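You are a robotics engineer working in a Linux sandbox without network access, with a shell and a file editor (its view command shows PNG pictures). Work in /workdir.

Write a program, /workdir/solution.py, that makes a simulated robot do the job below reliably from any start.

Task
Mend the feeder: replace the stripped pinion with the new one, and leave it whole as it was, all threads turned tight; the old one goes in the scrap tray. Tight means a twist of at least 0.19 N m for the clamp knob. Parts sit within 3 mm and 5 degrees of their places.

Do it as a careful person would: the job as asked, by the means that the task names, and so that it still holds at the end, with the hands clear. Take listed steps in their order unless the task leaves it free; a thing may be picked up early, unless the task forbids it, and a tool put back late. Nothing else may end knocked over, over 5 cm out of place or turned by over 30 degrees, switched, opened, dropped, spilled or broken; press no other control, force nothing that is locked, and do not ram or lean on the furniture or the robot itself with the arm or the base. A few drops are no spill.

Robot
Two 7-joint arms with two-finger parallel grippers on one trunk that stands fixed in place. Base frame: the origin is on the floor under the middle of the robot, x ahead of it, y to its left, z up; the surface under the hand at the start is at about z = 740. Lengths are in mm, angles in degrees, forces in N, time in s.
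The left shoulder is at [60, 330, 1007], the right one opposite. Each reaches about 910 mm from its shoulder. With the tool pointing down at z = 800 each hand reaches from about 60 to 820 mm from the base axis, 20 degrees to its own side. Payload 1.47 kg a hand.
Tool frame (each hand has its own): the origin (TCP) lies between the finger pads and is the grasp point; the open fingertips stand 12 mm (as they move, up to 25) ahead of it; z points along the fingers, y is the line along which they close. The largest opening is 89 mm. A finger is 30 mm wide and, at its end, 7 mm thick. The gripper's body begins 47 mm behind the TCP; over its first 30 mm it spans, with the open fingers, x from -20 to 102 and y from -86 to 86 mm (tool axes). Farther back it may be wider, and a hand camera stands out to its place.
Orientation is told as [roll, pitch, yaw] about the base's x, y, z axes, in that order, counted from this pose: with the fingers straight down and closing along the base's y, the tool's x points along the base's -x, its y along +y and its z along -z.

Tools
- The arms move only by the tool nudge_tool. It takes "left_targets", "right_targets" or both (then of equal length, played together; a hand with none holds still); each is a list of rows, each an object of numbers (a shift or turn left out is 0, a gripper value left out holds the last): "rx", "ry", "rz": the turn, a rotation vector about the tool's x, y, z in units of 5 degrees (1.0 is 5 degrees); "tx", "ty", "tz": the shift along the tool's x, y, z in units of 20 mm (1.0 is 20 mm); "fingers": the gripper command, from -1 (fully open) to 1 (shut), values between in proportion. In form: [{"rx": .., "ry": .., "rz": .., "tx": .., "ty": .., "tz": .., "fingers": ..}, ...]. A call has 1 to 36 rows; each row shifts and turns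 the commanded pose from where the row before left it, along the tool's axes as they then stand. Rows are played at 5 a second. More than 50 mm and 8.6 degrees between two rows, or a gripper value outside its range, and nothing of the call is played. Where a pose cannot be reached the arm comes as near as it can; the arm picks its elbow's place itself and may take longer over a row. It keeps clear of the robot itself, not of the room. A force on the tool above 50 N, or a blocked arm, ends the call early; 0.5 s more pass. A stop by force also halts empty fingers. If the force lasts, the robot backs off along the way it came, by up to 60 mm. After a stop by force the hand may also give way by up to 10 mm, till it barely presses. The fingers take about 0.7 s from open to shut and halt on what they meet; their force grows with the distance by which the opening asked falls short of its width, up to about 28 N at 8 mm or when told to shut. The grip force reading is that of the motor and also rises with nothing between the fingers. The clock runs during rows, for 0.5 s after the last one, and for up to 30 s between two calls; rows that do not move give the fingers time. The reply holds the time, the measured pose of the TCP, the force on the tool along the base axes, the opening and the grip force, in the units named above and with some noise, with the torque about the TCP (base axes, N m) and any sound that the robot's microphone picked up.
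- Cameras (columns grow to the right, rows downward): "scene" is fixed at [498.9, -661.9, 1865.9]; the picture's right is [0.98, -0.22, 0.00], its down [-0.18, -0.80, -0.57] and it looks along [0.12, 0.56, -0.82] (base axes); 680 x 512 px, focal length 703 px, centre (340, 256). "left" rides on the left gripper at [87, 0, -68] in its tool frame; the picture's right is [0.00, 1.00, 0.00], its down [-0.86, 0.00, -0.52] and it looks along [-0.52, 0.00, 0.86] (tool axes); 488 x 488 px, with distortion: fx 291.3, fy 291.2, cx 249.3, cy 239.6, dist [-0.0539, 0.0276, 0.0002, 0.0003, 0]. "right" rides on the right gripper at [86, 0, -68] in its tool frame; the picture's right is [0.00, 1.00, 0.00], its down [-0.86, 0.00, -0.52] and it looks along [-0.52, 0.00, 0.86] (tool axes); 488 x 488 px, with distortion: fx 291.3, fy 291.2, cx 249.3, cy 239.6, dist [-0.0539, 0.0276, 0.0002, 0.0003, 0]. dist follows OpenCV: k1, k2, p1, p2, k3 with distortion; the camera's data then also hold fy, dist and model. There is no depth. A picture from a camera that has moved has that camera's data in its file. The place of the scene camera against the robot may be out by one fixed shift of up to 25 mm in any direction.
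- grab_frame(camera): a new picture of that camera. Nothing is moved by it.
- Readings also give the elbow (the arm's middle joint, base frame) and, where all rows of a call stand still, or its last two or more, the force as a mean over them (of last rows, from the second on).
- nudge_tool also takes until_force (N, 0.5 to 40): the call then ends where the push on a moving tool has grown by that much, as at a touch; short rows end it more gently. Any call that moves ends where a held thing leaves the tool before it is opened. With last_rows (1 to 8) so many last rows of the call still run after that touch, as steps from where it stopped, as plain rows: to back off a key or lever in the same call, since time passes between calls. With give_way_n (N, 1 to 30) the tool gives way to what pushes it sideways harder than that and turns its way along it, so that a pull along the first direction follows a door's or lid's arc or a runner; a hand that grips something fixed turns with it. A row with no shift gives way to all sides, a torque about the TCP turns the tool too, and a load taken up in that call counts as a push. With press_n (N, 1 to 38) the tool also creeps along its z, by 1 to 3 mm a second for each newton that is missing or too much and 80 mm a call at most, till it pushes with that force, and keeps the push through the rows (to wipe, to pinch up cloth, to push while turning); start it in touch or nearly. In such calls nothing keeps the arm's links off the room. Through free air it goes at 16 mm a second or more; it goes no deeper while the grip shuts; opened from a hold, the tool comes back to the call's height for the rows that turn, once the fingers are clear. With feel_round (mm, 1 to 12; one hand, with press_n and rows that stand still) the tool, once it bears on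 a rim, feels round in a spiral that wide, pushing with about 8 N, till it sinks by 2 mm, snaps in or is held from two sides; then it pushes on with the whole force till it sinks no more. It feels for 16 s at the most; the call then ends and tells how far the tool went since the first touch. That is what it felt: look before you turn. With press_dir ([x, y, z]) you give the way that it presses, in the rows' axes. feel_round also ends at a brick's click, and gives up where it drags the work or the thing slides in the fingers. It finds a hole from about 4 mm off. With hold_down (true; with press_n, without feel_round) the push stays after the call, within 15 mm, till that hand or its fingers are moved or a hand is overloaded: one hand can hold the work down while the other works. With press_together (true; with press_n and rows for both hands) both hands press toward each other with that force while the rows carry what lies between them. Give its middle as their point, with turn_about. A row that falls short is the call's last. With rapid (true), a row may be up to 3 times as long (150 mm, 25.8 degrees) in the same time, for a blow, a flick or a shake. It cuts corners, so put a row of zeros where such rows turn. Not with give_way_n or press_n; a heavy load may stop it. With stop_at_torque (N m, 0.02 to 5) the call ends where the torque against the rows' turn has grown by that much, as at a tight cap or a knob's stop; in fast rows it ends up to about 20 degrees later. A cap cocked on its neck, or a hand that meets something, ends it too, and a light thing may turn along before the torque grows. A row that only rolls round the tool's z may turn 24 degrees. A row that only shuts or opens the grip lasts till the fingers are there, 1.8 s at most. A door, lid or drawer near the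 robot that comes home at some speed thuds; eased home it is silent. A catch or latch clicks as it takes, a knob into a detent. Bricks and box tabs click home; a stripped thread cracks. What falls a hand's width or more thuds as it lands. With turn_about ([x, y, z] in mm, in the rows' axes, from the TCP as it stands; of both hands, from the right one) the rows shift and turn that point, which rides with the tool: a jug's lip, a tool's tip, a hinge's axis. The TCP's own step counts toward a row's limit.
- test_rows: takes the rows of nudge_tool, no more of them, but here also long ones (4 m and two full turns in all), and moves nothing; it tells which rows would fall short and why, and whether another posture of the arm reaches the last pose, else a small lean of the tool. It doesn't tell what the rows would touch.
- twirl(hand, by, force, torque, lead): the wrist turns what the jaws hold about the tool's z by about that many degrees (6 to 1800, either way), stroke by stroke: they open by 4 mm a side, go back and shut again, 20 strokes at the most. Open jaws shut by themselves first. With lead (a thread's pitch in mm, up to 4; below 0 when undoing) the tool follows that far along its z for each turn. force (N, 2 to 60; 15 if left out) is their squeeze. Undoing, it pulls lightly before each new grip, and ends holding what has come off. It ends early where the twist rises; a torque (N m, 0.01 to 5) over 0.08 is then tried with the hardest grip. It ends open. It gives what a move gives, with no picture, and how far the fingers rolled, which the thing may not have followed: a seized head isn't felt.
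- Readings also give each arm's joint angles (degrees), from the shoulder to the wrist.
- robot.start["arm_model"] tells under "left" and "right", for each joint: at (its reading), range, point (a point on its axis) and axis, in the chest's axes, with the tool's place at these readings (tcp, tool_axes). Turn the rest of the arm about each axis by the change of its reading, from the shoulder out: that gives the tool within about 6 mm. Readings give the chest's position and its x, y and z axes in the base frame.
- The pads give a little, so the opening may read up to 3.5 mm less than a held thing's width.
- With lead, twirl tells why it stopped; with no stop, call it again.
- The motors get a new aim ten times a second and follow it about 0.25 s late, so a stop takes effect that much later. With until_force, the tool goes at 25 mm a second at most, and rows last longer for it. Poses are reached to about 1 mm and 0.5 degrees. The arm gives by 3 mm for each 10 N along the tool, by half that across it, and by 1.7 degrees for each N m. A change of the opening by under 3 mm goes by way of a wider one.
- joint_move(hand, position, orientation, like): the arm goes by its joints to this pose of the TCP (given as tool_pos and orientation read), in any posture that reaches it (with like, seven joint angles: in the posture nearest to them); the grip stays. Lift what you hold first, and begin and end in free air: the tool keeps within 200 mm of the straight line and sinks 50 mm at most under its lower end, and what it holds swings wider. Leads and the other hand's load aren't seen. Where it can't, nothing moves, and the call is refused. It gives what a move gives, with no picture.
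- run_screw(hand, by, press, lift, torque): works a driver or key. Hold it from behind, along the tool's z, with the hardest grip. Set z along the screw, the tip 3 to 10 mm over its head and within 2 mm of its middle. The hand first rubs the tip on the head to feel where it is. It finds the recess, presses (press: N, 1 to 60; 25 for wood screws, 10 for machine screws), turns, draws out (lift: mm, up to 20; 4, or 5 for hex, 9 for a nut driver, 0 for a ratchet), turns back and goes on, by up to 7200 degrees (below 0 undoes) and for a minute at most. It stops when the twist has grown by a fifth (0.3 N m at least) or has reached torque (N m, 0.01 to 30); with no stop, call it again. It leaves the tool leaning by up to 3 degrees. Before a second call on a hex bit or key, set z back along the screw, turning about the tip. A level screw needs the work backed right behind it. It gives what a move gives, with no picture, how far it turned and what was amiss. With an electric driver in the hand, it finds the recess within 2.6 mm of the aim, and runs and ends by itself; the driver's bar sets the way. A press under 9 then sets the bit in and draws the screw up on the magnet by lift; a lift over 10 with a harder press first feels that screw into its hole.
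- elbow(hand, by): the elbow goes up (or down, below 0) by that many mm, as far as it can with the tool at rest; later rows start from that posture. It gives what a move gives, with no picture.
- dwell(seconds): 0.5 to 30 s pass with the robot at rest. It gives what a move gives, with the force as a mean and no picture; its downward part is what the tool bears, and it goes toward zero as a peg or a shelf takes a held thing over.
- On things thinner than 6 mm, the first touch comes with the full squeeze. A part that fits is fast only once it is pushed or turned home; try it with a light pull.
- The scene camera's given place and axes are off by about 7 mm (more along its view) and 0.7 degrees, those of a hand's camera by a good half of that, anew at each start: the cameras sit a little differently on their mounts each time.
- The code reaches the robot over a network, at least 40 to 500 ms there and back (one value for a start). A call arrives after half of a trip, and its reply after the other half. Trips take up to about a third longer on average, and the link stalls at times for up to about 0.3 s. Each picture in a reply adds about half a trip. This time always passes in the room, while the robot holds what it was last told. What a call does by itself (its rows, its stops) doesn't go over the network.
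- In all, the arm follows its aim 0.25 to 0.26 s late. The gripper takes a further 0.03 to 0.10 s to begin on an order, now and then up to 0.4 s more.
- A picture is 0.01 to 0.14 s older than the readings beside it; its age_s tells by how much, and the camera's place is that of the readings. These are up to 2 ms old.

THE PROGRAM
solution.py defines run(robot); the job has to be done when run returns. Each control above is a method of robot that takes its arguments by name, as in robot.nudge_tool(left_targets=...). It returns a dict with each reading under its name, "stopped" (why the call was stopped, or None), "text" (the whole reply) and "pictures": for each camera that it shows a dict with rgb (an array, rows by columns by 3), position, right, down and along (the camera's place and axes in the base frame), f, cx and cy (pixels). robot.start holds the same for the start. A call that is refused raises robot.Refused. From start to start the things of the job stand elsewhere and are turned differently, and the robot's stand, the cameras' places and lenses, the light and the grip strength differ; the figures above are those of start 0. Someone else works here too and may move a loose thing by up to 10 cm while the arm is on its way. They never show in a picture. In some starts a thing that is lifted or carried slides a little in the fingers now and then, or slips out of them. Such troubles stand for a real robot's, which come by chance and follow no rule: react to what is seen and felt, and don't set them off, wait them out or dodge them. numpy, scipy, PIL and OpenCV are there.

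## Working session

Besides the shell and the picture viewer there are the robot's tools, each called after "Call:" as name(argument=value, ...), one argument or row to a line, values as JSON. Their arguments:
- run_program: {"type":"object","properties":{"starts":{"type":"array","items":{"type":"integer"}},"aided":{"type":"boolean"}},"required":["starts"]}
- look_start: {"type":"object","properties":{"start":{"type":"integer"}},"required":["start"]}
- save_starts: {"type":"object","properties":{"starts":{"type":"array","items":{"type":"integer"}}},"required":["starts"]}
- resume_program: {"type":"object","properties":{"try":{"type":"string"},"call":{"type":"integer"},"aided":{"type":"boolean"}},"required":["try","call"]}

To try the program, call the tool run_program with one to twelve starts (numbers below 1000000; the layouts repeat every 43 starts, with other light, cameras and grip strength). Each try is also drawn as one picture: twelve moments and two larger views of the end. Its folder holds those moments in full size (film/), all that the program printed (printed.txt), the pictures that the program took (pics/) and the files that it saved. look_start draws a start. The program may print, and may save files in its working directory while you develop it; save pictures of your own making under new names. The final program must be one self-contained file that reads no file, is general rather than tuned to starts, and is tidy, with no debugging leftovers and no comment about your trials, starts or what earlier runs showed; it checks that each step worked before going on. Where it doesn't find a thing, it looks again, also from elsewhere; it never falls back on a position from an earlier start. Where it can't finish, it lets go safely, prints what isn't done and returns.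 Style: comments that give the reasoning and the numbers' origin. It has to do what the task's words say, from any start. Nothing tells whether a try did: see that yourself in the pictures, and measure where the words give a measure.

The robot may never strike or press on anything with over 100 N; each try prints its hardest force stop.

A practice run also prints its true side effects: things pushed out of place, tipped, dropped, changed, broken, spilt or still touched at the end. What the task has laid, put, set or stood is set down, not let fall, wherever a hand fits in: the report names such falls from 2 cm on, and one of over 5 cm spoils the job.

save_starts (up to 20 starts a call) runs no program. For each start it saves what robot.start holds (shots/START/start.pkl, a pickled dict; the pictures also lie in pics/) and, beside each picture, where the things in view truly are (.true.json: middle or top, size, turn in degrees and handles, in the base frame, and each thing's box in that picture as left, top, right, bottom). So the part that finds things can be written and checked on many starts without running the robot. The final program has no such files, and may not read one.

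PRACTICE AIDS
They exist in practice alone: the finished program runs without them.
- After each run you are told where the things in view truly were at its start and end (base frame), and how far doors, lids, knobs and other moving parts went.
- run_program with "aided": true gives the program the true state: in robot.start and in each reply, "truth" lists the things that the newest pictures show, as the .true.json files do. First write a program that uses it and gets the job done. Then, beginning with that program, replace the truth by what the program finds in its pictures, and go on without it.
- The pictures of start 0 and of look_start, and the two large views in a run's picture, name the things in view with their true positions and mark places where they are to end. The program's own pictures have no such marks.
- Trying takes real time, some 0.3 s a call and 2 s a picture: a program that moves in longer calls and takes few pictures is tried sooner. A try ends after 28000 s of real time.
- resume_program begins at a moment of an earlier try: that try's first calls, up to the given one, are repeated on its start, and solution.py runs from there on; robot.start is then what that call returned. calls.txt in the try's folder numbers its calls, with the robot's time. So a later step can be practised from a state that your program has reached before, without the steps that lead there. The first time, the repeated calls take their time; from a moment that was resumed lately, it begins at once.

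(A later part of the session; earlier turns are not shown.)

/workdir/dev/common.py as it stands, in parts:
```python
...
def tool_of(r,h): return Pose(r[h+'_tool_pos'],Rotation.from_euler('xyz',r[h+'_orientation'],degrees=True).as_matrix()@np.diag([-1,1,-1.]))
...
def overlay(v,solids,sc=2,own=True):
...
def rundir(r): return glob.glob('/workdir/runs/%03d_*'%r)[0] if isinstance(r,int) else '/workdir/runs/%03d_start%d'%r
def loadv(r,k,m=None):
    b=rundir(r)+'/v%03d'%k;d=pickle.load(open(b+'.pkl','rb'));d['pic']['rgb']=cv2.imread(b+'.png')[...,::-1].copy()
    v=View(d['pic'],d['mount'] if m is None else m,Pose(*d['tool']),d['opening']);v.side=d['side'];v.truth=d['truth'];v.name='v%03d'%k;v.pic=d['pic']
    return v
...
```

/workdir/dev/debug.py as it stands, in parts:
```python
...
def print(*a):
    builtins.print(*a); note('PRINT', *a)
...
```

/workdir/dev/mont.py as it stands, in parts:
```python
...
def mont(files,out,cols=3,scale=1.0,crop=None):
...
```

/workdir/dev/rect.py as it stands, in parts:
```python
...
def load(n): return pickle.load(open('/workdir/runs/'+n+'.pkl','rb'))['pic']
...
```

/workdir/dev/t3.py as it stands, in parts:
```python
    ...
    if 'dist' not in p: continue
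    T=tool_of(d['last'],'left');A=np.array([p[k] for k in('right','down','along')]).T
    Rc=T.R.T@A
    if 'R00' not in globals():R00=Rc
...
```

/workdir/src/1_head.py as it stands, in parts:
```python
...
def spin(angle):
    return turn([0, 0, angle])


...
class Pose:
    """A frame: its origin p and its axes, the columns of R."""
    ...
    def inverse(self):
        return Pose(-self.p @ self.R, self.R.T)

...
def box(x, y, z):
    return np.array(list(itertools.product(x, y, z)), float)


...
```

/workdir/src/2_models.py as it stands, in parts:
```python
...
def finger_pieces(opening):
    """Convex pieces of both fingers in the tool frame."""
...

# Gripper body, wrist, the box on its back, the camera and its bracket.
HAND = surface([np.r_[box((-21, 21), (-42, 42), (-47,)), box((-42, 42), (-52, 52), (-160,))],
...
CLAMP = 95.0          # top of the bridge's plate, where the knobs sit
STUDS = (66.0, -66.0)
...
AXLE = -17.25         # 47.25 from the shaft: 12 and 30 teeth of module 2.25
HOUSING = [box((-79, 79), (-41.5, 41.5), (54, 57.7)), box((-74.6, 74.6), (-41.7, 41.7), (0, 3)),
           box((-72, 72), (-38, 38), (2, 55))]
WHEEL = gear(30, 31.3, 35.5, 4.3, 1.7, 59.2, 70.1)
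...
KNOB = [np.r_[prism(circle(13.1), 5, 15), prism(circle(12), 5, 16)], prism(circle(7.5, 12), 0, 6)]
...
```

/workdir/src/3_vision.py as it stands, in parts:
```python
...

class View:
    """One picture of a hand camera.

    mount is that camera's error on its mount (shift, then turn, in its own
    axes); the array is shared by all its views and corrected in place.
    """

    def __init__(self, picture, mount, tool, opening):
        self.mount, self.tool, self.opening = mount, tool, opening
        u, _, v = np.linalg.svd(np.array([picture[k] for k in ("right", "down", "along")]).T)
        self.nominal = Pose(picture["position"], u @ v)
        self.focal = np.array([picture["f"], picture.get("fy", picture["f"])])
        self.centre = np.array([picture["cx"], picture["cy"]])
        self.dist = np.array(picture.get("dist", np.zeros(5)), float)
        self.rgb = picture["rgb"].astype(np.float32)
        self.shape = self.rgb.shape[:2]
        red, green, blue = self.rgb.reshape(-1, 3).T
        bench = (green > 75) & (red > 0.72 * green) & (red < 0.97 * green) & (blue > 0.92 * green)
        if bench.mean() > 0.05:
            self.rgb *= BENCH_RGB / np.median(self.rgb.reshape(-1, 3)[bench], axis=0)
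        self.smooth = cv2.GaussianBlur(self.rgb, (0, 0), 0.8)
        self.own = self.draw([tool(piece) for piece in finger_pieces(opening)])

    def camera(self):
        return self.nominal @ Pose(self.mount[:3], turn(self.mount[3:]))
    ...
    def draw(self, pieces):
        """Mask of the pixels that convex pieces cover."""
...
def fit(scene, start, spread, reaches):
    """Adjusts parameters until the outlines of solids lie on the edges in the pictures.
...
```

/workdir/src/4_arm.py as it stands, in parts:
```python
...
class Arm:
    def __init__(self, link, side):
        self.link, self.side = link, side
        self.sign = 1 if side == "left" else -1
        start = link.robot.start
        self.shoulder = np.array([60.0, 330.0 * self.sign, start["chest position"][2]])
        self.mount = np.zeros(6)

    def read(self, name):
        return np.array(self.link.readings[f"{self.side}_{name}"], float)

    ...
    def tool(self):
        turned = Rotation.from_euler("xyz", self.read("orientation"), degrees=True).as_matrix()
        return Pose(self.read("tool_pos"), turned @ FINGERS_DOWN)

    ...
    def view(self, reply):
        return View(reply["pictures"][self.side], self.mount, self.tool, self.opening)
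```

```bash
cd /workdir && cat dev/build.sh dev/debug.py dev/common.py dev/t5.py dev/exp.py dev/mont.py; nproc; free -g
```

```text
cd /workdir; cat src/*.py $1 dev/debug.py > solution.py; python3 -m py_compile solution.py


# ======== DEV ONLY ========
import builtins, pickle, time, traceback
_S = dict(n=0, k=0, truth=None, t0=time.time(), t=0)
np.set_printoptions(precision=2, suppress=True, linewidth=200)
def note(*a):
    with open('log.txt', 'a') as f: builtins.print('[%d %.0fs]' % (_S['n'], _S['t']), *a, file=f)
    with open('trace.txt', 'a') as f: builtins.print('##', *a, file=f)
def print(*a):
    builtins.print(*a); note('PRINT', *a)
def tru(key):
    return [(t['centre'], t['yaw'], t['tilt']) for t in (_S['truth'] or []) if 'centre' in t and key in t['name']]
_call = Link.call
def _logged(self, control, **k):
    r = _call(self, control, **k); _S['n'] += 1; _S['t'] = r.get('time', _S['t'])
    if control == 'grab_frame' and r.get('truth') is not None: _S['truth'] = r['truth']
    h = k.get('hand') or k.get('camera') or ('left' if 'left_targets' in k else 'right' if 'right_targets' in k else _S.get('h', 'left'))
    if h != 'scene': _S['h'] = h
    ex = [l for l in r['text'].split('\n') if not l.startswith(('left_', 'right_', 'time', 'chest', 'left joints allow', 'right joints allow', 'taken'))]
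    o = {a: (len(b) if a.endswith('targets') else b) for a, b in k.items() if a not in ('hand', 'camera')}
    o = ' '.join('%s=%s' % (a.split('_')[-1][:4], b) for a, b in o.items())
    with open('trace.txt', 'a') as f:
        if 'time' in r:
            builtins.print(_S['n'], r['time'], control[:5], h[0], o, *[str(r[h + '_' + q]).replace(' ', '') for q in ('tool_pos', 'orientation', 'contact_force', 'ft_torque', 'grip_width', 'grip_force')], 'J', [round(j) for j in r[h + '_joint angles']], ' / '.join(ex).split('; the commanded')[0][:400], file=f)
        else: builtins.print(_S['n'], 'pic', h, 'v%03d' % _S['k'], file=f)
    if any(w in r['text'] for w in ('sound', 'out of reach', 'left the', 'blocked')): note('EVENT', ' / '.join(ex)[:300])
    return r
Link.call = _logged
_view = Arm.view
def _saved(self, reply):
    p = dict(reply['pictures'][self.side]); name = 'v%03d' % _S['k']; _S['k'] += 1
    cv2.imwrite(name + '.png', p.pop('rgb')[..., ::-1])
    pickle.dump(dict(pic=p, side=self.side, mount=self.mount.copy(), tool=(self.tool.p, self.tool.R), opening=self.opening, truth=reply.get('truth'), n=_S['n']), open(name + '.pkl', 'wb'))
    v = _view(self, reply); v.name = name
    return v
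Arm.view = _saved
_run = run
def run(robot):
    try: _run(robot)
    except Exception: note(traceback.format_exc()); raise
    finally: note('real time', round(time.time() - _S['t0']), 'cpu', round(time.process_time()), 'pics', _S['k'])
import glob,pickle,sys,numpy as np,cv2
sys.path.insert(0,'/workdir/dev')
exec(compile(''.join(open(f).read() for f in sorted(glob.glob('/workdir/src/*.py'))),'sol','exec'),globals())
from mont import mont
np.set_printoptions(precision=2,suppress=True,linewidth=170)
def tool_of(r,h): return Pose(r[h+'_tool_pos'],Rotation.from_euler('xyz',r[h+'_orientation'],degrees=True).as_matrix()@np.diag([-1,1,-1.]))
def oldview(n,m):
    d=pickle.load(open('/workdir/runs/'+n+'.pkl','rb'))
    return View(d['pic'],m,tool_of(d['last'],'left'),d['last']['left_grip_width'])
def overlay(v,solids,sc=2,own=True):
    im=cv2.resize(np.clip(v.rgb[...,::-1],0,255).astype(np.uint8),None,fx=sc,fy=sc,interpolation=cv2.INTER_CUBIC)
    if own:
        cs,_=cv2.findContours(cv2.resize(v.own.astype(np.uint8),None,fx=sc,fy=sc),cv2.RETR_LIST,cv2.CHAIN_APPROX_NONE);cv2.drawContours(im,cs,-1,(255,0,255),1)
    for pieces,pose in solids:
        pts,n=v.outline(pieces,pose)
        for u in (v.project(pose(pts))+.5)*sc-.5:
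            if 0<=u[0]<im.shape[1]-1 and 0<=u[1]<im.shape[0]-1: im[int(round(u[1])),int(round(u[0]))]=(0,255,255)
    return im
def rundir(r): return glob.glob('/workdir/runs/%03d_*'%r)[0] if isinstance(r,int) else '/workdir/runs/%03d_start%d'%r
def loadv(r,k,m=None):
    b=rundir(r)+'/v%03d'%k;d=pickle.load(open(b+'.pkl','rb'));d['pic']['rgb']=cv2.imread(b+'.png')[...,::-1].copy()
    v=View(d['pic'],d['mount'] if m is None else m,Pose(*d['tool']),d['opening']);v.side=d['side'];v.truth=d['truth'];v.name='v%03d'%k;v.pic=d['pic']
    return v
def note(*a): print(*a)
from common import *
import time
ims=[]
for s in [5,7,14,20,30,9]:
  for k0 in (2,8):
    out=''
    for mode in ('pic','tool'):
        m=np.zeros(6);V=[loadv((10,s),k,m) for k in range(k0,k0+6)]
        rel=[v.tool.inverse()@v.nominal for v in V]
        if mode=='tool':
            for v in V: v.nominal=v.tool@rel[0]
        else:
            mp=np.mean([r.p for r in rel],0);out+='relsd %s '%np.std([r.p for r in rel],0)
        T=np.array([t for t in V[1].truth if t['name']=='gear bridge'][0]['centre'])-[0,0,96]
        def scene(x):
            m[:]=x[:6];F=Pose(x[6:9],spin(x[9]));o=[]
            for v in V:
                o+=[(v,HOUSING,F,'green')]+[(v,KNOB[:1],F@Pose([a,0,CLAMP]),'black') for a in STUDS]+[(v,WHEEL,F@Pose([AXLE,0,0],spin(x[10])),'brass')]
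            return o
        t=time.time()
        x,sh=fit(scene,np.r_[np.zeros(6),T,90,6],[5,5,5,1,1,1,20,20,3,5,5],(16,8,4,2,2));scene(x)
        e=np.concatenate([((v.project(p(pts))-px)*n).sum(1) for v,pc,p,c in scene(x) for pts,n,px,_ in [v.edges(pc,p,c,2)]])
        out+=f'| {mode} {x[6:9]-T} {x[9]-90:.2f} res {np.median(abs(e-np.median(e))):.3f} {np.median(e):.2f} '
    print(s,V[0].side[0],out,m,sh.reshape(6,4).mean(0))
    if k0==2 or s in(20,9): ims.append(overlay(V[0],[q[1:3] for q in scene(x) if q[0] is V[0]],1))
mont(ims,'m1.png',4)
def run(robot):
    link=Link(robot);arms=[Arm(link,s) for s in('left','right')]
    F=np.array([t for t in robot.start['truth'] if t['name']=='gear bridge'][0]['centre'])*[1,1,0]
    def go(a,pose):
        c0,c1=a.coordinates(),a.coordinates(pose)
        n=int(max(norm(c1[:3]-c0[:3])/30,abs(c1[6]-c0[6])/7))+1
        a.move(*[tool_pose(c[:3],c[6],c[3:6]) for c in np.linspace(c0,c1,n+1)[1:]],step=40)
    for a in arms: a.view(robot.start)
    for a in arms: go(a,tool_pose([330,a.sign*330,1030],a.sign*90))
    for a in arms:
        s=a.sign
        go(a,tool_pose(F+[-30,s*70,980],s*90));a.look()
        for off,yaw,lean in [([0,s*25,900],90,0),([-25,s*25,900],180,0),([0,s*10,915],270,0),([-20,s*20,895],135,25),([-10,s*30,895],45,0)]:
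            u=F-a.shoulder;u[2]=0;u/=norm(u)
            p=tool_pose(F+off,s*yaw,np.cross(u,UP)*lean)
            while a.stretch(p)>0.97: p=p.shifted(-5*u)
            go(a,p);a.look()
        go(a,a.tool.at_height(980))
        go(a,tool_pose([330,a.sign*330,1030],a.sign*90))
import sys,cv2,numpy as np
def mont(files,out,cols=3,scale=1.0,crop=None):
    ims=[]
    for f in files:
        im=cv2.imread(f) if isinstance(f,str) else f
        if crop: im=im[crop[1]:crop[3],crop[0]:crop[2]]
        im=cv2.resize(im,None,fx=scale,fy=scale,interpolation=cv2.INTER_CUBIC if scale>1 else cv2.INTER_AREA)
        if isinstance(f,str): cv2.putText(im,f[-34:],(3,12),0,0.4,(0,255,255),1)
        ims.append(im)
    h=max(i.shape[0] for i in ims);w=max(i.shape[1] for i in ims)
    rows=(len(ims)+cols-1)//cols
    M=np.zeros((rows*h,cols*w,3),np.uint8)
    for k,i in enumerate(ims): M[k//cols*h:k//cols*h+i.shape[0],k%cols*w:k%cols*w+i.shape[1]]=i
    cv2.imwrite(out,M)
if __name__=='__main__':
    mont(sys.argv[4:],sys.argv[1],int(sys.argv[2]),float(sys.argv[3]))
2
               total        used        free      shared  buff/cache   available
Mem:               3           0           3           0           0           3
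Swap:              0           0           0
```

View /workdir/dev/m1.png

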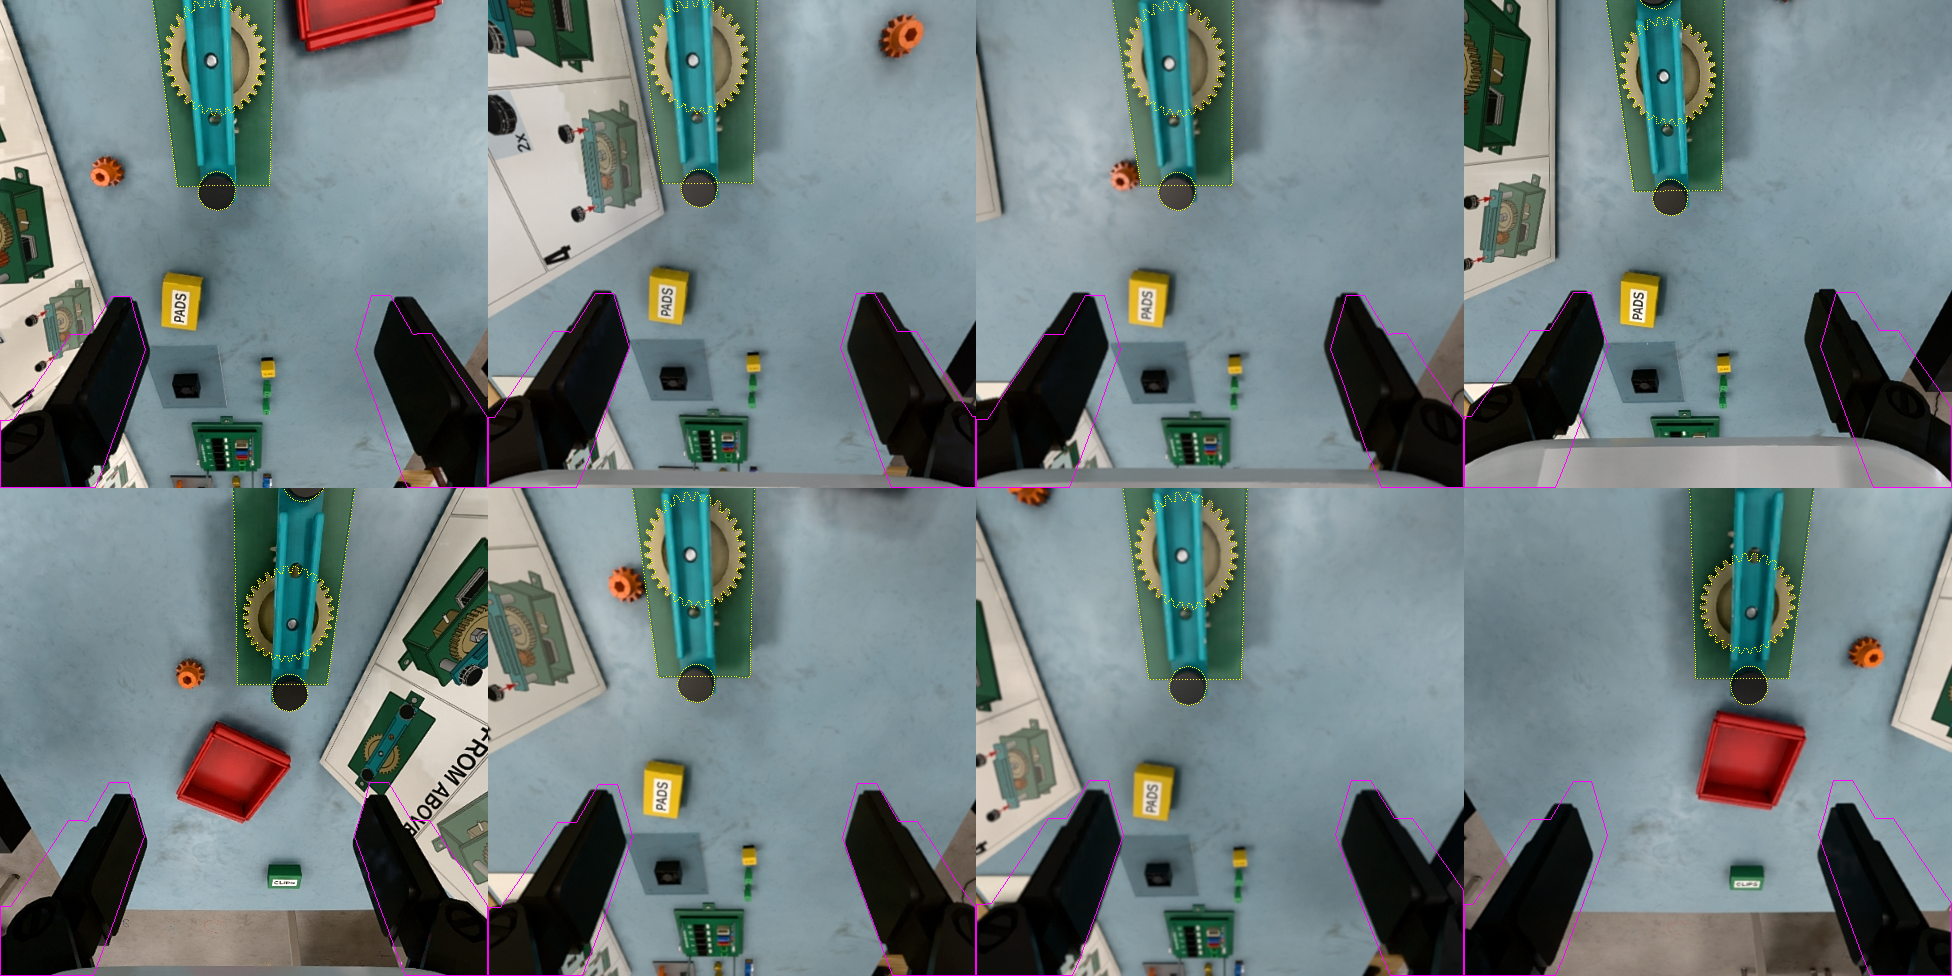

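View /workdir/start0/pics/000_scene.png

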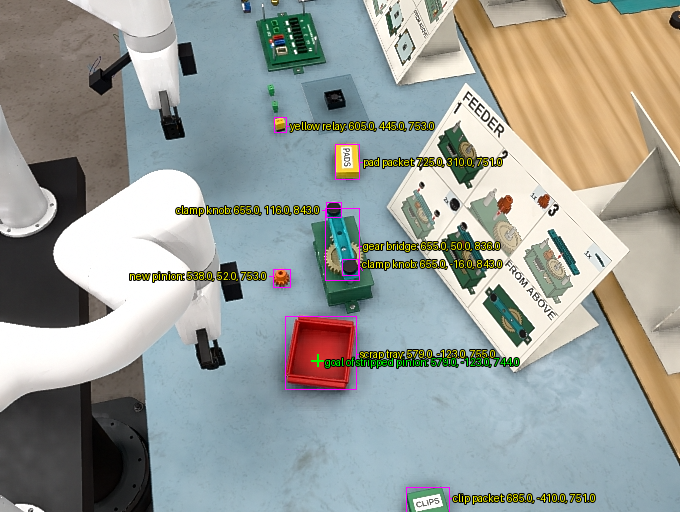

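```bash
cd /workdir && cat dev/lay.py; python3 dev/lay.py | head -50; cat shots/0/pics/000_scene.true.json | head -c 3000; cat dev/rect.py
```

```text
import json,pickle,glob
for s in range(43):
    th={}
    for c in ['scene','left','right']:
        try: t=json.load(open(f'shots/{s}/pics/000_{c}.true.json'))['things']
        except: continue
        for x in t:
            if 'centre' in x: th[(x['name'],tuple(x['centre']))]=x
    d=pickle.load(open(f'shots/{s}/start.pkl','rb'))
    print(s,'chest',d['chest position'],d['chest axes'][0],'L',d['left_tool_pos'],'R',d['right_tool_pos'],'cam',d['pictures']['scene']['position'])
    print('   ',' | '.join(f"{k[0]} {[int(a) for a in k[1]]} {int(v['yaw'])} t{v['tilt']}" for k,v in th.items()))
0 chest [0.1, -0.1, 1006.9] [1.0, 0.0004, 0.0] L [407.9, 219.3, 1046.4] R [418.8, -197.5, 1043.6] cam [ 498.9 -661.9 1865.9]
    new pinion [538, 52, 753] 97 t0 | gear bridge [655, 50, 836] -90 t0 | clamp knob [655, 116, 843] -90 t0 | clamp knob [655, -16, 843] -90 t0 | stripped pinion [655, 80, 811] -90 t0 | scrap tray [579, -123, 755] -110 t0 | yellow relay [605, 445, 753] -84 t0 | pad packet [725, 310, 751] -100 t0 | clip packet [685, -410, 751] -1 t0
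1 chest [0.0, -0.0, 1006.9] [1.0, 0.0004, 0.0] L [408.9, 216.6, 1077.9] R [370.9, -125.4, 1133.2] cam [  45.3 -664.4 1707.6]
    new pinion [702, 166, 753] 166 t0 | gear bridge [605, 0, 836] -90 t0 | clamp knob [605, 66, 843] -90 t0 | clamp knob [605, -66, 843] -90 t0 | stripped pinion [605, 30, 811] -90 t0 | yellow relay [555, 395, 753] -84 t0 | scrap tray [528, -205, 755] -83 t0 | pad packet [675, 260, 751] -100 t0 | terminal block [555, 455, 751] -94 t0
2 chest [0.0, -0.2, 1007.0] [1.0, 0.0004, 0.0] L [435.5, 156.8, 1041.0] R [408.3, -217.8, 1059.8] cam [ 354.9 -613.3 1412.7]
    new pinion [665, 141, 753] -47 t0 | gear bridge [605, 0, 836] -90 t0 | clamp knob [605, 66, 843] -90 t0 | clamp knob [605, -66, 843] -90 t0 | stripped pinion [605, 30, 811] -90 t0 | scrap tray [558, -190, 755] -56 t0 | pad packet [675, 260, 751] -100 t0 | yellow relay [555, 395, 753] -84 t0 | terminal block [555, 455, 751] -94 t0
3 chest [0.1, 0.0, 1007.0] [1.0, 0.0, 0.0] L [375.4, 270.5, 1118.8] R [438.4, -148.2, 1026.6] cam [ 317.5  581.1 1424.6]
    new pinion [729, 208, 753] 93 t0 | gear bridge [605, 100, 836] -90 t0 | clamp knob [605, 166, 843] -90 t0 | clamp knob [605, 34, 843] -90 t0 | stripped pinion [605, 130, 811] -90 t0 | scrap tray [600, -108, 755] -99 t0 | clip packet [635, -360, 751] -1 t0
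4 chest [0.0, 0.0, 1006.9] [1.0, 0.0004, 0.0] L [384.5, 74.4, 1118.7] R [390.2, -249.2, 1049.6] cam [ 380.9  565.5 1413.4]
    new pinion [484, -90, 753] 30 t0 | gear bridge [605, -100, 836] -90 t0 | clamp knob [605, -34, 843] -90 t0 | clamp knob [605, -166, 843] -90 t0 | stripped pinion [605, -70, 811] -90 t0 | scrap tray [525, -242, 755] -58 t0
5 chest [0.1, -0.1, 1006.9] [1.0, 0.0004, 0.0] L [380.8, 91.6, 1117.6] R [414.2, -206.8, 1033.2] cam [ 245.3 -949.  1490.6]
    new pinion [782, 30, 753] 51 t0 | gear bridge [655, -50, 836] -90 t0 | clamp knob [655, 16, 843] -90 t0 | clamp knob [655, -116, 843] -90 t0 | stripped pinion [655, -20, 811] -90 t0 | scrap tray [548, -148, 755] -78 t0
6 chest [0.1, 0.1, 1007.2] [1.0, 0.0, 0.0] L [437.9, 150.4, 1039.5] R [351.4, -172.6, 1118.7] cam [ 287.9 -623.9 1463.9]
    new pinion [535, 43, 753] -84 t0 | gear bridge [655, 0, 836] -90 t0 | clamp knob [655, 66, 843] -90 t0 | clamp knob [655, -66, 843] -90 t0 | stripped pinion [655, 30, 811] -90 t0 | yellow relay [605, 395, 753] -84 t0 | pad packet [725, 260, 751] -101 t0
7 chest [0.2, 0.1, 1007.2] [1.0, 0.0004, 0.0] L [372.8, 119.1, 1129.1] R [484.4, -271.4, 1026.7] cam [ 196.2  601.4 1142.9]
    new pinion [437, -86, 753] 99 t0 | gear bridge [605, -50, 836] -90 t0 | clamp knob [605, 16, 843] -90 t0 | clamp knob [605, -116, 843] -90 t0 | stripped pinion [605, -20, 811] -90 t0 | scrap tray [543, -251, 755] -73 t0 | leaflet [772, -118, 873] -87 t0 | clip packet [635, -510, 751] -1 t0
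8 chest [-0.1, 0.1, 1006.9] [1.0, 0.0004, 0.0] L [361.6, 150.5, 1105.6] R [435.7, -156.2, 1036.2] cam [ 387.3  585.9 1341.3]
    new pinion [738, 118, 753] 46 t0 | gear bridge [655, 50, 836] -90 t0 | clamp knob [655, 116, 843] -90 t0 | clamp knob [655, -16, 843] -90 t0 | stripped pinion [655, 80, 811] -90 t0 | scrap tray [677, -160, 755] -121 t0
9 chest [0.0, 0.0, 1007.1] [1.0, 0.0004, 0.0] L [379.9, 94.6, 1077.6] R [358.2, -293.0, 1086.3] cam [ 247.6  714.4 1597.5]
    new pinion [737, -169, 753] 31 t0 | gear bridge [605, -100, 836] -90 t0 | clamp knob [605, -34, 843] -90 t0 | clamp knob [605, -166, 843] -90 t0 | stripped pinion [605, -70, 811] -90 t0 | yellow relay [555, 295, 753] -84 t0 | scrap tray [620, -304, 755] -102 t0 | pad packet [675, 160, 751] -100 t0
10 chest [-0.1, -0.1, 1007.0] [1.0, 0.0004, 0.0] L [402.9, 227.8, 1099.0] R [430.9, -168.7, 1051.6] cam [ 356.4 -657.7 1348.2]
    new pinion [533, 83, 753] -13 t0 | gear bridge [655, 50, 836] -90 t0 | clamp knob [655, 116, 843] -90 t0 | clamp knob [655, -16, 843] -90 t0 | stripped pinion [655, 80, 811] -90 t0 | scrap tray [604, -107, 755] -102 t0
11 chest [-0.1, 0.0, 1007.1] [1.0, 0.0004, 0.0] L [424.0, 185.0, 1057.8] R [368.0, -133.9, 1082.3] cam [ 389.6 -423.4 1578.2]
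    new pinion [762, -96, 753] -154 t0 | gear bridge [655, 50, 836] -90 t0 | clamp knob [655, 116, 843] -90 t0 | clamp knob [655, -16, 843] -90 t0 | stripped pinion [655, 80, 811] -90 t0 | scrap tray [556, -137, 755] -116 t0 | yellow relay [605, 445, 753] -84 t0 | pad packet [725, 310, 751] -100 t0
12 chest [0.1, 0.0, 1007.0] [1.0, 0.0004, 0.0] L [364.9, 141.8, 1098.7] R [440.4, -143.1, 1058.3] cam [ 368.8 -610.6 1328.3]
    new pinion [639, 179, 753] -48 t0 | gear bridge [655, 50, 836] -90 t0 | clamp knob [655, 116, 843] -90 t0 | clamp knob [655, -16, 843] -90 t0 | stripped pinion [655, 80, 811] -90 t0 | scrap tray [658, -156, 755] -112 t0
13 chest [0.1, 0.1, 1007.0] [1.0, 0.0004, 0.0] L [379.3, 97.1, 1068.9] R [395.2, -240.6, 1070.8] cam [ 147.2 -939.1 1618.2]
    new pinion [457, -46, 753] -176 t0 | gear bridge [605, 0, 836] -90 t0 | clamp knob [605, 66, 843] -90 t0 | clamp knob [605, -66, 843] -90 t0 | stripped pinion [605, 30, 811] -90 t0 | scrap tray [562, -235, 755] -123 t0
14 chest [-0.1, -0.0, 1006.9] [1.0, 0.0004, 0.0] L [496.5, 339.3, 1037.6] R [456.6, -75.4, 1028.3] cam [ 592.5  589.  1550.6]
    new pinion [727, 186, 753] 131 t0 | gear bridge [655, 100, 836] -90 t0 | clamp knob [655, 166, 843] -90 t0 | clamp knob [655, 34, 843] -90 t0 | stripped pinion [655, 130, 811] -90 t0 | scrap tray [526, -34, 755] -96 t0 | yellow relay [605, 495, 753] -84 t0 | pad packet [725, 360, 751] -100 t0 | terminal block [605, 555, 751] -94 t0 | terminal block [605, 610, 751] -85 t0 | fan cover [740, 545, 752] -88 t0
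15 chest [0.1, 0.1, 1006.9] [1.0, 0.0004, 0.0] L [438.0, 149.5, 1031.7] R [411.1, -212.7, 1028.3] cam [ 505.2 -564.4 1633.1]
    new pinion [427, 146, 753] 95 t0 | gear bridge [655, -50, 836] -90 t0 | clamp knob [655, 16, 843] -90 t0 | clamp knob [655, -116, 843] -90 t0 | stripped pinion [655, -20, 811] -90 t0 | scrap tray [515, -122, 755] -92 t0 | yellow relay [605, 345, 753] -84 t0 | pad packet [725, 210, 751] -100 t0 | terminal block [605, 405, 751] -94 t0 | terminal block [605, 460, 751] -85 t0
16 chest [0.1, -0.1, 1007.1] [1.0, 0.0004, 0.0] L [418.7, 197.1, 1082.4] R [368.5, -133.3, 1096.6] cam [ 303.6 -468.  1431. ]
    new pinion [714, 59, 753] -150 t0 | gear bridge [605, 100, 836] -90 t0 | clamp knob [605, 166, 843] -90 t0 | clamp knob [605, 34, 843] -90 t0 | stripped pinion [605, 130, 811] -90 t0 | scrap tray [632, -102, 755] -99 t0 | pad packet [675, 360, 751] -100 t0
17 chest [0.1, 0.1, 1006.8] [1.0, 0.0004, 0.0] L [378.8, 99.4, 1106.4] R [399.4, -233.8, 1082.0] cam [ 374.4 -603.2 1521.7]
    new pinion [585, 69, 753] -36 t0 | gear bridge [605, -100, 836] -90 t0 | clamp knob [605, -34, 843] -90 t0 | clamp knob [605, -166, 843] -90 t0 | stripped pinion [605, -70, 811] -90 t0 | scrap tray [603, -340, 755] -96 t0 | yellow relay [555, 295, 753] -84 t0
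18 chest [0.1, -0.1, 1007.0] [1.0, 0.0, 0.0] L [415.4, 204.3, 1061.8] R [357.9, -159.4, 1122.2] cam [ 375.  -561.3 1455.8]
    new pinion [743, 8, 753] 85 t0 | gear bridge [655, 0, 836] -90 t0 | clamp knob [655, 66, 843] -90 t0 | clamp knob [655, -66, 843] -90 t0 | stripped pinion [655, 30, 811] -90 t0 | yellow relay [605, 395, 753] -84 t0 | terminal block [605, 455, 751] -94 t0 | pad packet [725, 260, 751] -101 t0
19 chest [-0.0, -0.2, 1006.7] [1.0, 0.0004, 0.0] L [379.4, 97.3, 1116.3] R [403.7, -226.1, 1058.8] cam [ 223.3  555.9 1333.2]
    new pinion [670, 97, 753] 43 t0 | gear bridge [605, -50, 836] -90 t0 | clamp knob [605, 16, 843] -90 t0 | clamp knob [605, -116, 843] -90 t0 | stripped pinion [605, -20, 811] -90 t0 | scrap tray [511, -266, 755] -82 t0
20 chest [-0.1, 0.2, 1007.1] [1.0, 0.0004, 0.0] L [377.1, 105.7, 1127.3] R [399.9, -232.7, 1040.7] cam [ 281.   847.3 1476.9]
    new pinion [510, -137, 753] -115 t0 | gear bridge [605, -50, 836] -90 t0 | clamp knob [605, 16, 843] -90 t0 | clamp knob [605, -116, 843] -90 t0 | stripped pinion [605, -20, 811] -90 t0 | scrap tray [552, -272, 755] -118 t0
21 chest [0.0, 0.0, 1007.0] [1.0, 0.0004, 0.0] L [437.3, 152.0, 1068.3] R [431.7, -166.9, 1067.1] cam [ 283.7 -545.2 1455.6]
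    new pinion [682, 105, 753] 40 t0 | gear bridge [655, -50, 836] -90 t0 | clamp knob [655, 16, 843] -90 t0 | clamp knob [655, -116, 843] -90 t0 | stripped pinion [655, -20, 811] -90 t0 | scrap tray [515, -120, 755] -104 t0 | yellow relay [605, 345, 753] -84 t0 | pad packet [725, 210, 751] -100 t0 | terminal block [605, 405, 751] -94 t0
22 chest [-0.0, -0.1, 1007.1] [1.0, 0.0, 0.0] L [341.7, 191.6, 1119.0] R [360.6, -152.6, 1113.7] cam [ 295.2 -495.7 1485.1]
    new pinion [597, 236, 753] 111 t0 | gear bridge [605, 0, 836] -90 t0 | clamp knob [605, 66, 843] -90 t0 | clamp knob [605, -66, 843] -90 t0 | stripped pinion [605, 30, 811] -90 t0
23 chest [-0.2, 0.0, 1007.0] [1.0, 0.0004, 0.0] L [409.6, 215.5, 1090.4] R [408.7, -217.2, 1075.7] cam [ 345.4  565.9 1541.4]
    new pinion [400, 161, 753] 111 t0 | gear bridge [605, 0, 836] -90 t0 | clamp knob [605, 66, 843] -90 t0 | clamp knob [605, -66, 843] -90 t0 | stripped pinion [605, 30, 811] -90 t0 | yellow relay [555, 395, 753] -84 t0 | pad packet [675, 260, 751] -100 t0 | terminal block [555, 455, 751] -94 t0 | scrap tray [706, -173, 755] -81 t0
24 chest [-0.0, -0.2, 1007.0] [1.0, 0.0004, 0.0] L [418.1, 198.6, 1050.7] R [371.1, -125.2, 1070.3] cam [ 402.2  616.5 1413. ]
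    new pinion [695, 95, 753] 159 t0 | gear bridge [605, 100, 836] -90 t0 | clamp knob [605, 166, 843] -90 t0 | clamp knob [605, 34, 843] -90 t0 | stripped pinion [605, 130, 811] -90 t0 | scrap tray [605, -125, 755] -120 t0 | pad packet [675, 360, 751] -100 t0 | yellow relay [555, 495, 753] -84 t0
{"time_s": 0.0, "things": [{"name": "new pinion", "centre": [538.0, 52.0, 753.0], "size": [26.0, 26.0, 26.0], "yaw": 97.0, "tilt": 0, "foot_top_z": [740.0, 766.0], "box": [273, 269, 290, 287]}, {"name": "gear bridge", "centre": [655.0, 50.0, 836.0], "size": [158.0, 26.0, 16.0], "yaw": -90.0, "tilt": 0, "foot_top_z": [828.0, 844.0], "box": [325, 208, 359, 280]}, {"name": "clamp knob", "centre": [655.0, 116.0, 843.0], "size": [26.0, 26.0, 16.0], "yaw": -90.0, "tilt": 0, "foot_top_z": [835.0, 851.0], "box": [326, 202, 341, 217]}, {"name": "clamp knob", "centre": [655.0, -16.0, 843.0], "size": [26.0, 26.0, 16.0], "yaw": -90.0, "tilt": 0, "foot_top_z": [835.0, 851.0], "box": [342, 259, 358, 275]}, {"name": "stripped pinion", "centre": [655.0, 80.0, 811.0], "size": [26.0, 26.0, 26.0], "yaw": -90.0, "tilt": 0, "foot_top_z": [798.0, 824.0]}, {"name": "scrap tray", "top": [579.0, -123.0, 744.0], "size": [94.0, 84.0], "yaw": -110.0}, {"name": "scrap tray", "centre": [579.0, -123.0, 755.0], "size": [128.0, 100.0, 30.0], "yaw": -110.0, "tilt": 0, "foot_top_z": [740.0, 770.0], "box": [285, 316, 356, 389]}, {"name": "yellow relay", "centre": [605.0, 445.0, 753.0], "size": [17.0, 21.0, 26.0], "yaw": -84.0, "tilt": 0, "foot_top_z": [740.0, 766.0], "box": [274, 117, 286, 132]}, {"name": "pad packet", "centre": [725.0, 310.0, 751.0], "size": [80.0, 48.0, 22.0], "yaw": -100.0, "tilt": 0, "foot_top_z": [740.0, 762.0], "box": [335, 144, 359, 179]}, {"name": "clip packet", "centre": [685.0, -410.0,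 751.0], "size": [56.0, 40.0, 22.0], "yaw": -1.0, "tilt": 0, "foot_top_z": [740.0, 762.0], "box": [406, 487, 449, 512]}]}import pickle,numpy as np,cv2,sys
from scipy.spatial.transform import Rotation as Rot
from scipy.optimize import least_squares
np.set_printoptions(precision=2,suppress=True,linewidth=150)
def load(n): return pickle.load(open('/workdir/runs/'+n+'.pkl','rb'))['pic']
def proj(p,P,m):
    A=np.array([p['right'],p['down'],p['along']]);u,_,v=np.linalg.svd(A);A=u@v
    q=((np.array(P)-p['position'])@A.T-m[:3])@Rot.from_rotvec(m[3:6],degrees=True).as_matrix()
    x=q[...,:2]/q[...,2:];r2=(x*x).sum(-1,keepdims=True);d=p['dist']
    xy=x[...,:1]*x[...,1:]
    x=x*(1+d[0]*r2+d[1]*r2*r2)+2*xy*d[2:4]+(r2+2*x*x)*d[3:1:-1]
    k=1+(m[6] if len(m)>6 else 0)
    return x*[p['f'],p['fy']]*k+[p['cx'],p['cy']]
def rect(p,m,c,z,half,res=0.1):
    g=np.arange(-half,half,res);Y,X=np.meshgrid(-g,-g)
    uv=proj(p,np.stack([X+c[0],Y+c[1],X*0+z],-1),m).astype(np.float32)
    return cv2.remap(p['rgb'][...,::-1],uv[...,0],uv[...,1],cv2.INTER_CUBIC)Exception ignored on flushing sys.stdout:
BrokenPipeError: [Errno 32] Broken pipe
```

```bash
cd /workdir/dev && cat > t6.py <<'E'
from common import *
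import time
ims=[];M={}
for s in [5,7,14,20,30,9]:
  for k0 in (2,8):
    m=np.zeros(6);V=[loadv((10,s),k,m) for k in range(k0,k0+6)]
    v0=loadv((10,s),0 if k0==2 else 1,m);rel=v0.tool.inverse()@v0.nominal
    for v in V: v.nominal=v.tool@rel
    T=np.array([t for t in V[1].truth if t['name']=='gear bridge'][0]['centre'])-[0,0,96]
    def scene(x):
        m[:]=x[:6];F=Pose(x[6:9],spin(x[9]));o=[]
        for v in V:
            o+=[(v,HOUSING,F,'green')]+[(v,KNOB[:1],F@Pose([a,0,CLAMP]),'black') for a in STUDS]+[(v,WHEEL,F@Pose([AXLE,0,0],spin(x[10])),'brass')]
        return o
    t=time.time()
    x,sh=fit(scene,np.r_[np.zeros(6),T,90,6],[5,5,5,1,1,1,20,20,3,5,5],(16,8,4,2,2));scene(x)
    print(s,V[0].side[0],x[6:9]-T,m,rel.p,V[0].focal,V[0].centre,round(time.time()-t,1))
    M[s,V[0].side]=m.copy()
    v=V[1];v.own=v.draw([v.tool(p) for p in finger_pieces(v.opening)])
    if k0==2 or s in(20,9): ims.append(overlay(v,[q[1:3] for q in scene(x) if q[0] is v],1))
mont(ims,'m1.png',4)
pickle.dump(M,open('mounts.pkl','wb'))
E
python3 t6.py
```

```text
5 l [-0.07  0.41  0.27] [-3.34  1.7   3.74  0.49 -0.46  0.25] [ 86.3  -0.6 -67.9] [291.3 291.2] [249.3 239.6] 0.8
5 r [-0.06  0.21  0.16] [-0.01  0.    1.16  0.27  0.36  0.24] [ 86.68   0.1  -68.35] [291.3 291.2] [249.3 239.6] 0.8
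7 l [-0.01  0.39  0.62] [ 1.84  2.5   1.16 -0.22 -1.   -0.2 ] [ 87.2  -0.1 -68.1] [291.3 291.2] [249.3 239.6] 0.8
7 r [ 0.03  0.29 -0.17] [ 0.76  1.67  2.3  -0.57 -0.01  0.09] [ 86.9   0.3 -68.3] [291.3 291.2] [249.3 239.6] 0.9
14 l [-0.17  0.47  0.11] [ 5.69  1.68 -0.13  0.1  -0.23  0.23] [ 86.7  -1.1 -68.4] [291.3 291.2] [249.3 239.6] 0.9
14 r [-0.18  0.17  0.42] [ 0.83 -0.15 -3.85 -0.31 -0.14  0.74] [ 86.7   0.  -67.9] [291.3 291.2] [249.3 239.6] 0.9
20 l [-0.02  0.41  0.41] [ 2.68  1.44 -9.87  0.12  0.54  0.28] [ 86.5   0.7 -67.8] [291.3 291.2] [249.3 239.6] 0.9
20 r [ 0.06  0.15 -0.2 ] [-0.67 -5.43 -5.23  0.03  0.24 -0.27] [ 86.4   0.2 -68.4] [291.3 291.2] [249.3 239.6] 0.8
30 l [0.02 0.48 0.09] [ 0.91 -1.06  2.23  0.12  0.34 -0.47] [ 86.7   -0.85 -68.5 ] [291.3 291.2] [249.3 239.6] 0.8
30 r [-0.02  0.06  0.22] [-2.04  1.3  -6.12  0.11  0.04  0.04] [ 86.9  -0.1 -68.4] [291.3 291.2] [249.3 239.6] 0.8
9 l [-0.01  0.29  0.15] [-3.06 -1.87  1.87  0.35  0.17 -0.09] [ 85.6   0.4 -68.5] [291.3 291.2] [249.3 239.6] 0.8
9 r [ 0.13  0.04 -0.55] [ 3.23 -6.46  5.44 -0.15  0.23  0.21] [ 86.2  -0.2 -68.2] [291.3 291.2] [249.3 239.6] 0.9
```

View /workdir/dev/m1.png

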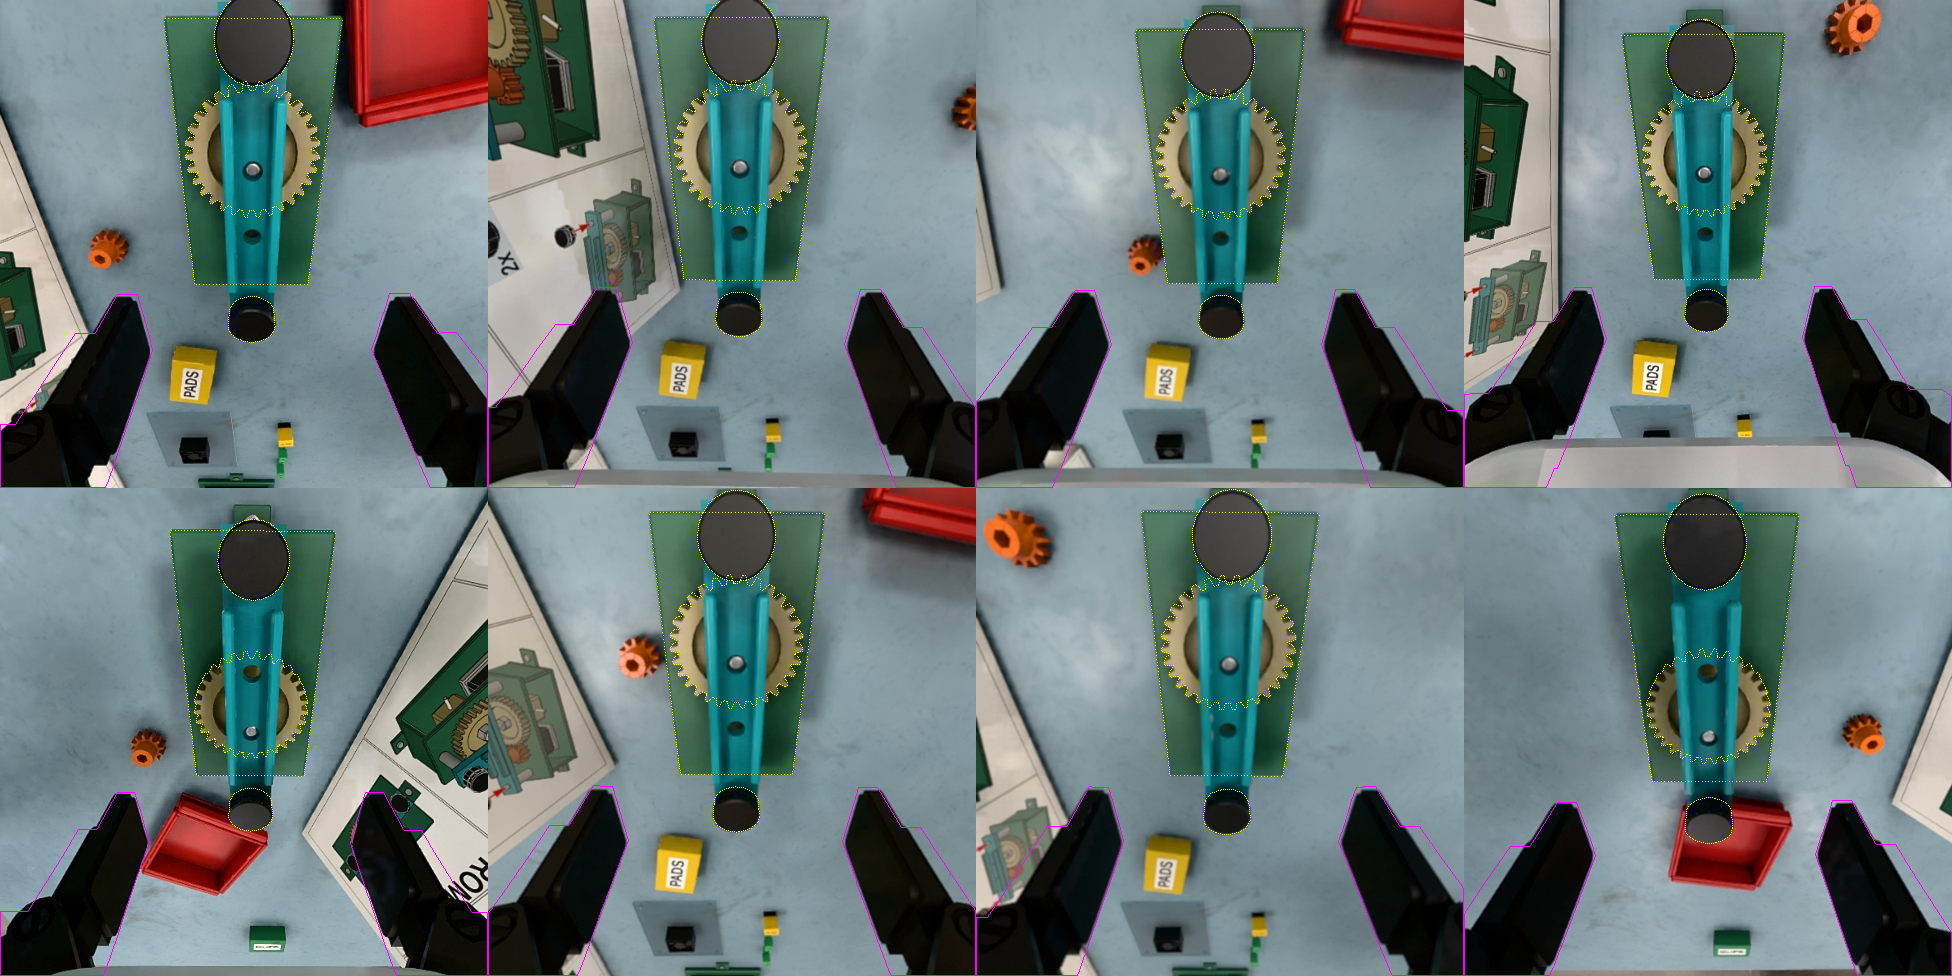

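```bash
cd /workdir && python3 - <<'E'
s=open('src/3_vision.py').read()
s=s.replace('''    def __init__(self, picture, mount, tool, opening):
        self.mount, self.tool, self.opening = mount, tool, opening
        u, _, v = np.linalg.svd(np.array([picture[k] for k in ("right", "down", "along")]).T)
        self.nominal = Pose(picture["position"], u @ v)
''','''    def __init__(self, picture, seat, mount, tool, opening):
        self.mount, self.tool, self.opening = mount, tool, opening
        self.nominal = tool @ seat
''')
s=s.replace('''        self.own = self.draw([tool(piece) for piece in finger_pieces(opening)])

''','''        self.find_hand()

    def find_hand(self):
        """Marks the pixels that the hand itself covers."""
        self.own = self.draw([self.tool(piece) for piece in finger_pieces(self.opening) + [PALM]])

''')
s=s.replace('''class View:''','''def camera_pose(picture):
    u, _, v = np.linalg.svd(np.array([picture[k] for k in ("right", "down", "along")]).T)
    return Pose(picture["position"], u @ v)


class View:''')
open('src/3_vision.py','w').write(s)
s=open('src/4_arm.py').read()
s=s.replace('''        self.mount = np.zeros(6)
''','''        self.seat = self.tool.inverse() @ camera_pose(start["pictures"][side])
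        self.mount = np.zeros(6)
''').replace('self.side], self.mount,','self.side], self.seat, self.mount,')
open('src/4_arm.py','w').write(s)
s=open('src/2_models.py').read()
s=s.replace('''# Gripper body, wrist''','''PALM = box((-21, 22), (-42, 42), (-60, -47))
# Gripper body, wrist''')
open('src/2_models.py','w').write(s)
s=open('dev/debug.py').read()
s=s.replace("mount=self.mount.copy(),","mount=self.mount.copy(), seat=(self.seat.p, self.seat.R),")
open('dev/debug.py','w').write(s)
s=open('dev/common.py').read()
s=s.replace("return View(d['pic'],m,tool_of(d['last'],'left'),","T=tool_of(d['last'],'left')\n    return View(d['pic'],T.inverse()@camera_pose(d['pic']),m,T,")
s=s.replace("    v=View(d['pic'],d['mount']","""    if 'seat' in d: seat=Pose(*d['seat'])
    else:
        d0=pickle.load(open(rundir(r)+'/v%03d.pkl'%(d['side']=='right'),'rb'));seat=Pose(*d0['tool']).inverse()@camera_pose(d0['pic'])
    v=View(d['pic'],seat,d['mount']""")
open('dev/common.py','w').write(s)
E
tail -30 runs/009_start0/calls.txt | cut -c1-200; ls runs/009_start0 runs/008_start0; tail -20 runs/009_start0/printed.txt | cut -c1-300
```

```text
136 605.1 s nudge_tool
137 605.3 s grab_frame
138 606.5 s nudge_tool
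139 609.3 s nudge_tool
140 612.2 s nudge_tool
141 613.9 s nudge_tool
142 614.0 s grab_frame
143 615.4 s nudge_tool
144 615.6 s grab_frame
145 617.6 s nudge_tool
146 620.1 s nudge_tool
147 621.5 s nudge_tool
148 621.7 s grab_frame
149 623.1 s nudge_tool
150 624.1 s nudge_tool
151 624.3 s grab_frame
152 625.6 s nudge_tool
153 628.5 s nudge_tool
154 628.7 s grab_frame
155 631.8 s nudge_tool
156 632.9 s nudge_tool
157 635.3 s nudge_tool
158 636.2 s nudge_tool
159 637.1 s nudge_tool
160 638.0 s nudge_tool
161 639.1 s nudge_tool
162 639.3 s grab_frame
163 640.7 s nudge_tool
164 640.9 s grab_frame
165 642.6 s nudge_tool
runs/008_start0:
c2.pkl
c2.png
calls.txt
d0.pkl
d0.png
d1.pkl
d1.png
d2.pkl
d2.png
e2.pkl
e2.png
e3.pkl
e3.png
e4.pkl
e4.png
e5.pkl
e5.png
f0.pkl
f0.png
f1.pkl
f1.png
f2.pkl
f2.png
f3.pkl
f3.png
film
film.png
g0.pkl
g0.png
g1.pkl
g1.png
g2.pkl
g2.png
g3.pkl
g3.png
g4.pkl
g4.png
g5.pkl
g5.png
g6.pkl
g6.png
k0.pkl
k0.png
log.txt
pics
printed.txt
solution.py

runs/009_start0:
a0.pkl
a0.png
a1.pkl
a1.png
a2.pkl
a2.png
a3.pkl
a3.png
calls.txt
film
film.png
g0.pkl
g0.png
g1.pkl
g1.png
g2.pkl
g2.png
g3.pkl
g3.png
g4.pkl
g4.png
g5.pkl
g5.png
log.txt
p0.pkl
p0.png
p1.pkl
p1.png
p2.pkl
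p2.png
p3.pkl
p3.png
p4.pkl
p4.png
pics
printed.txt
solution.py
```

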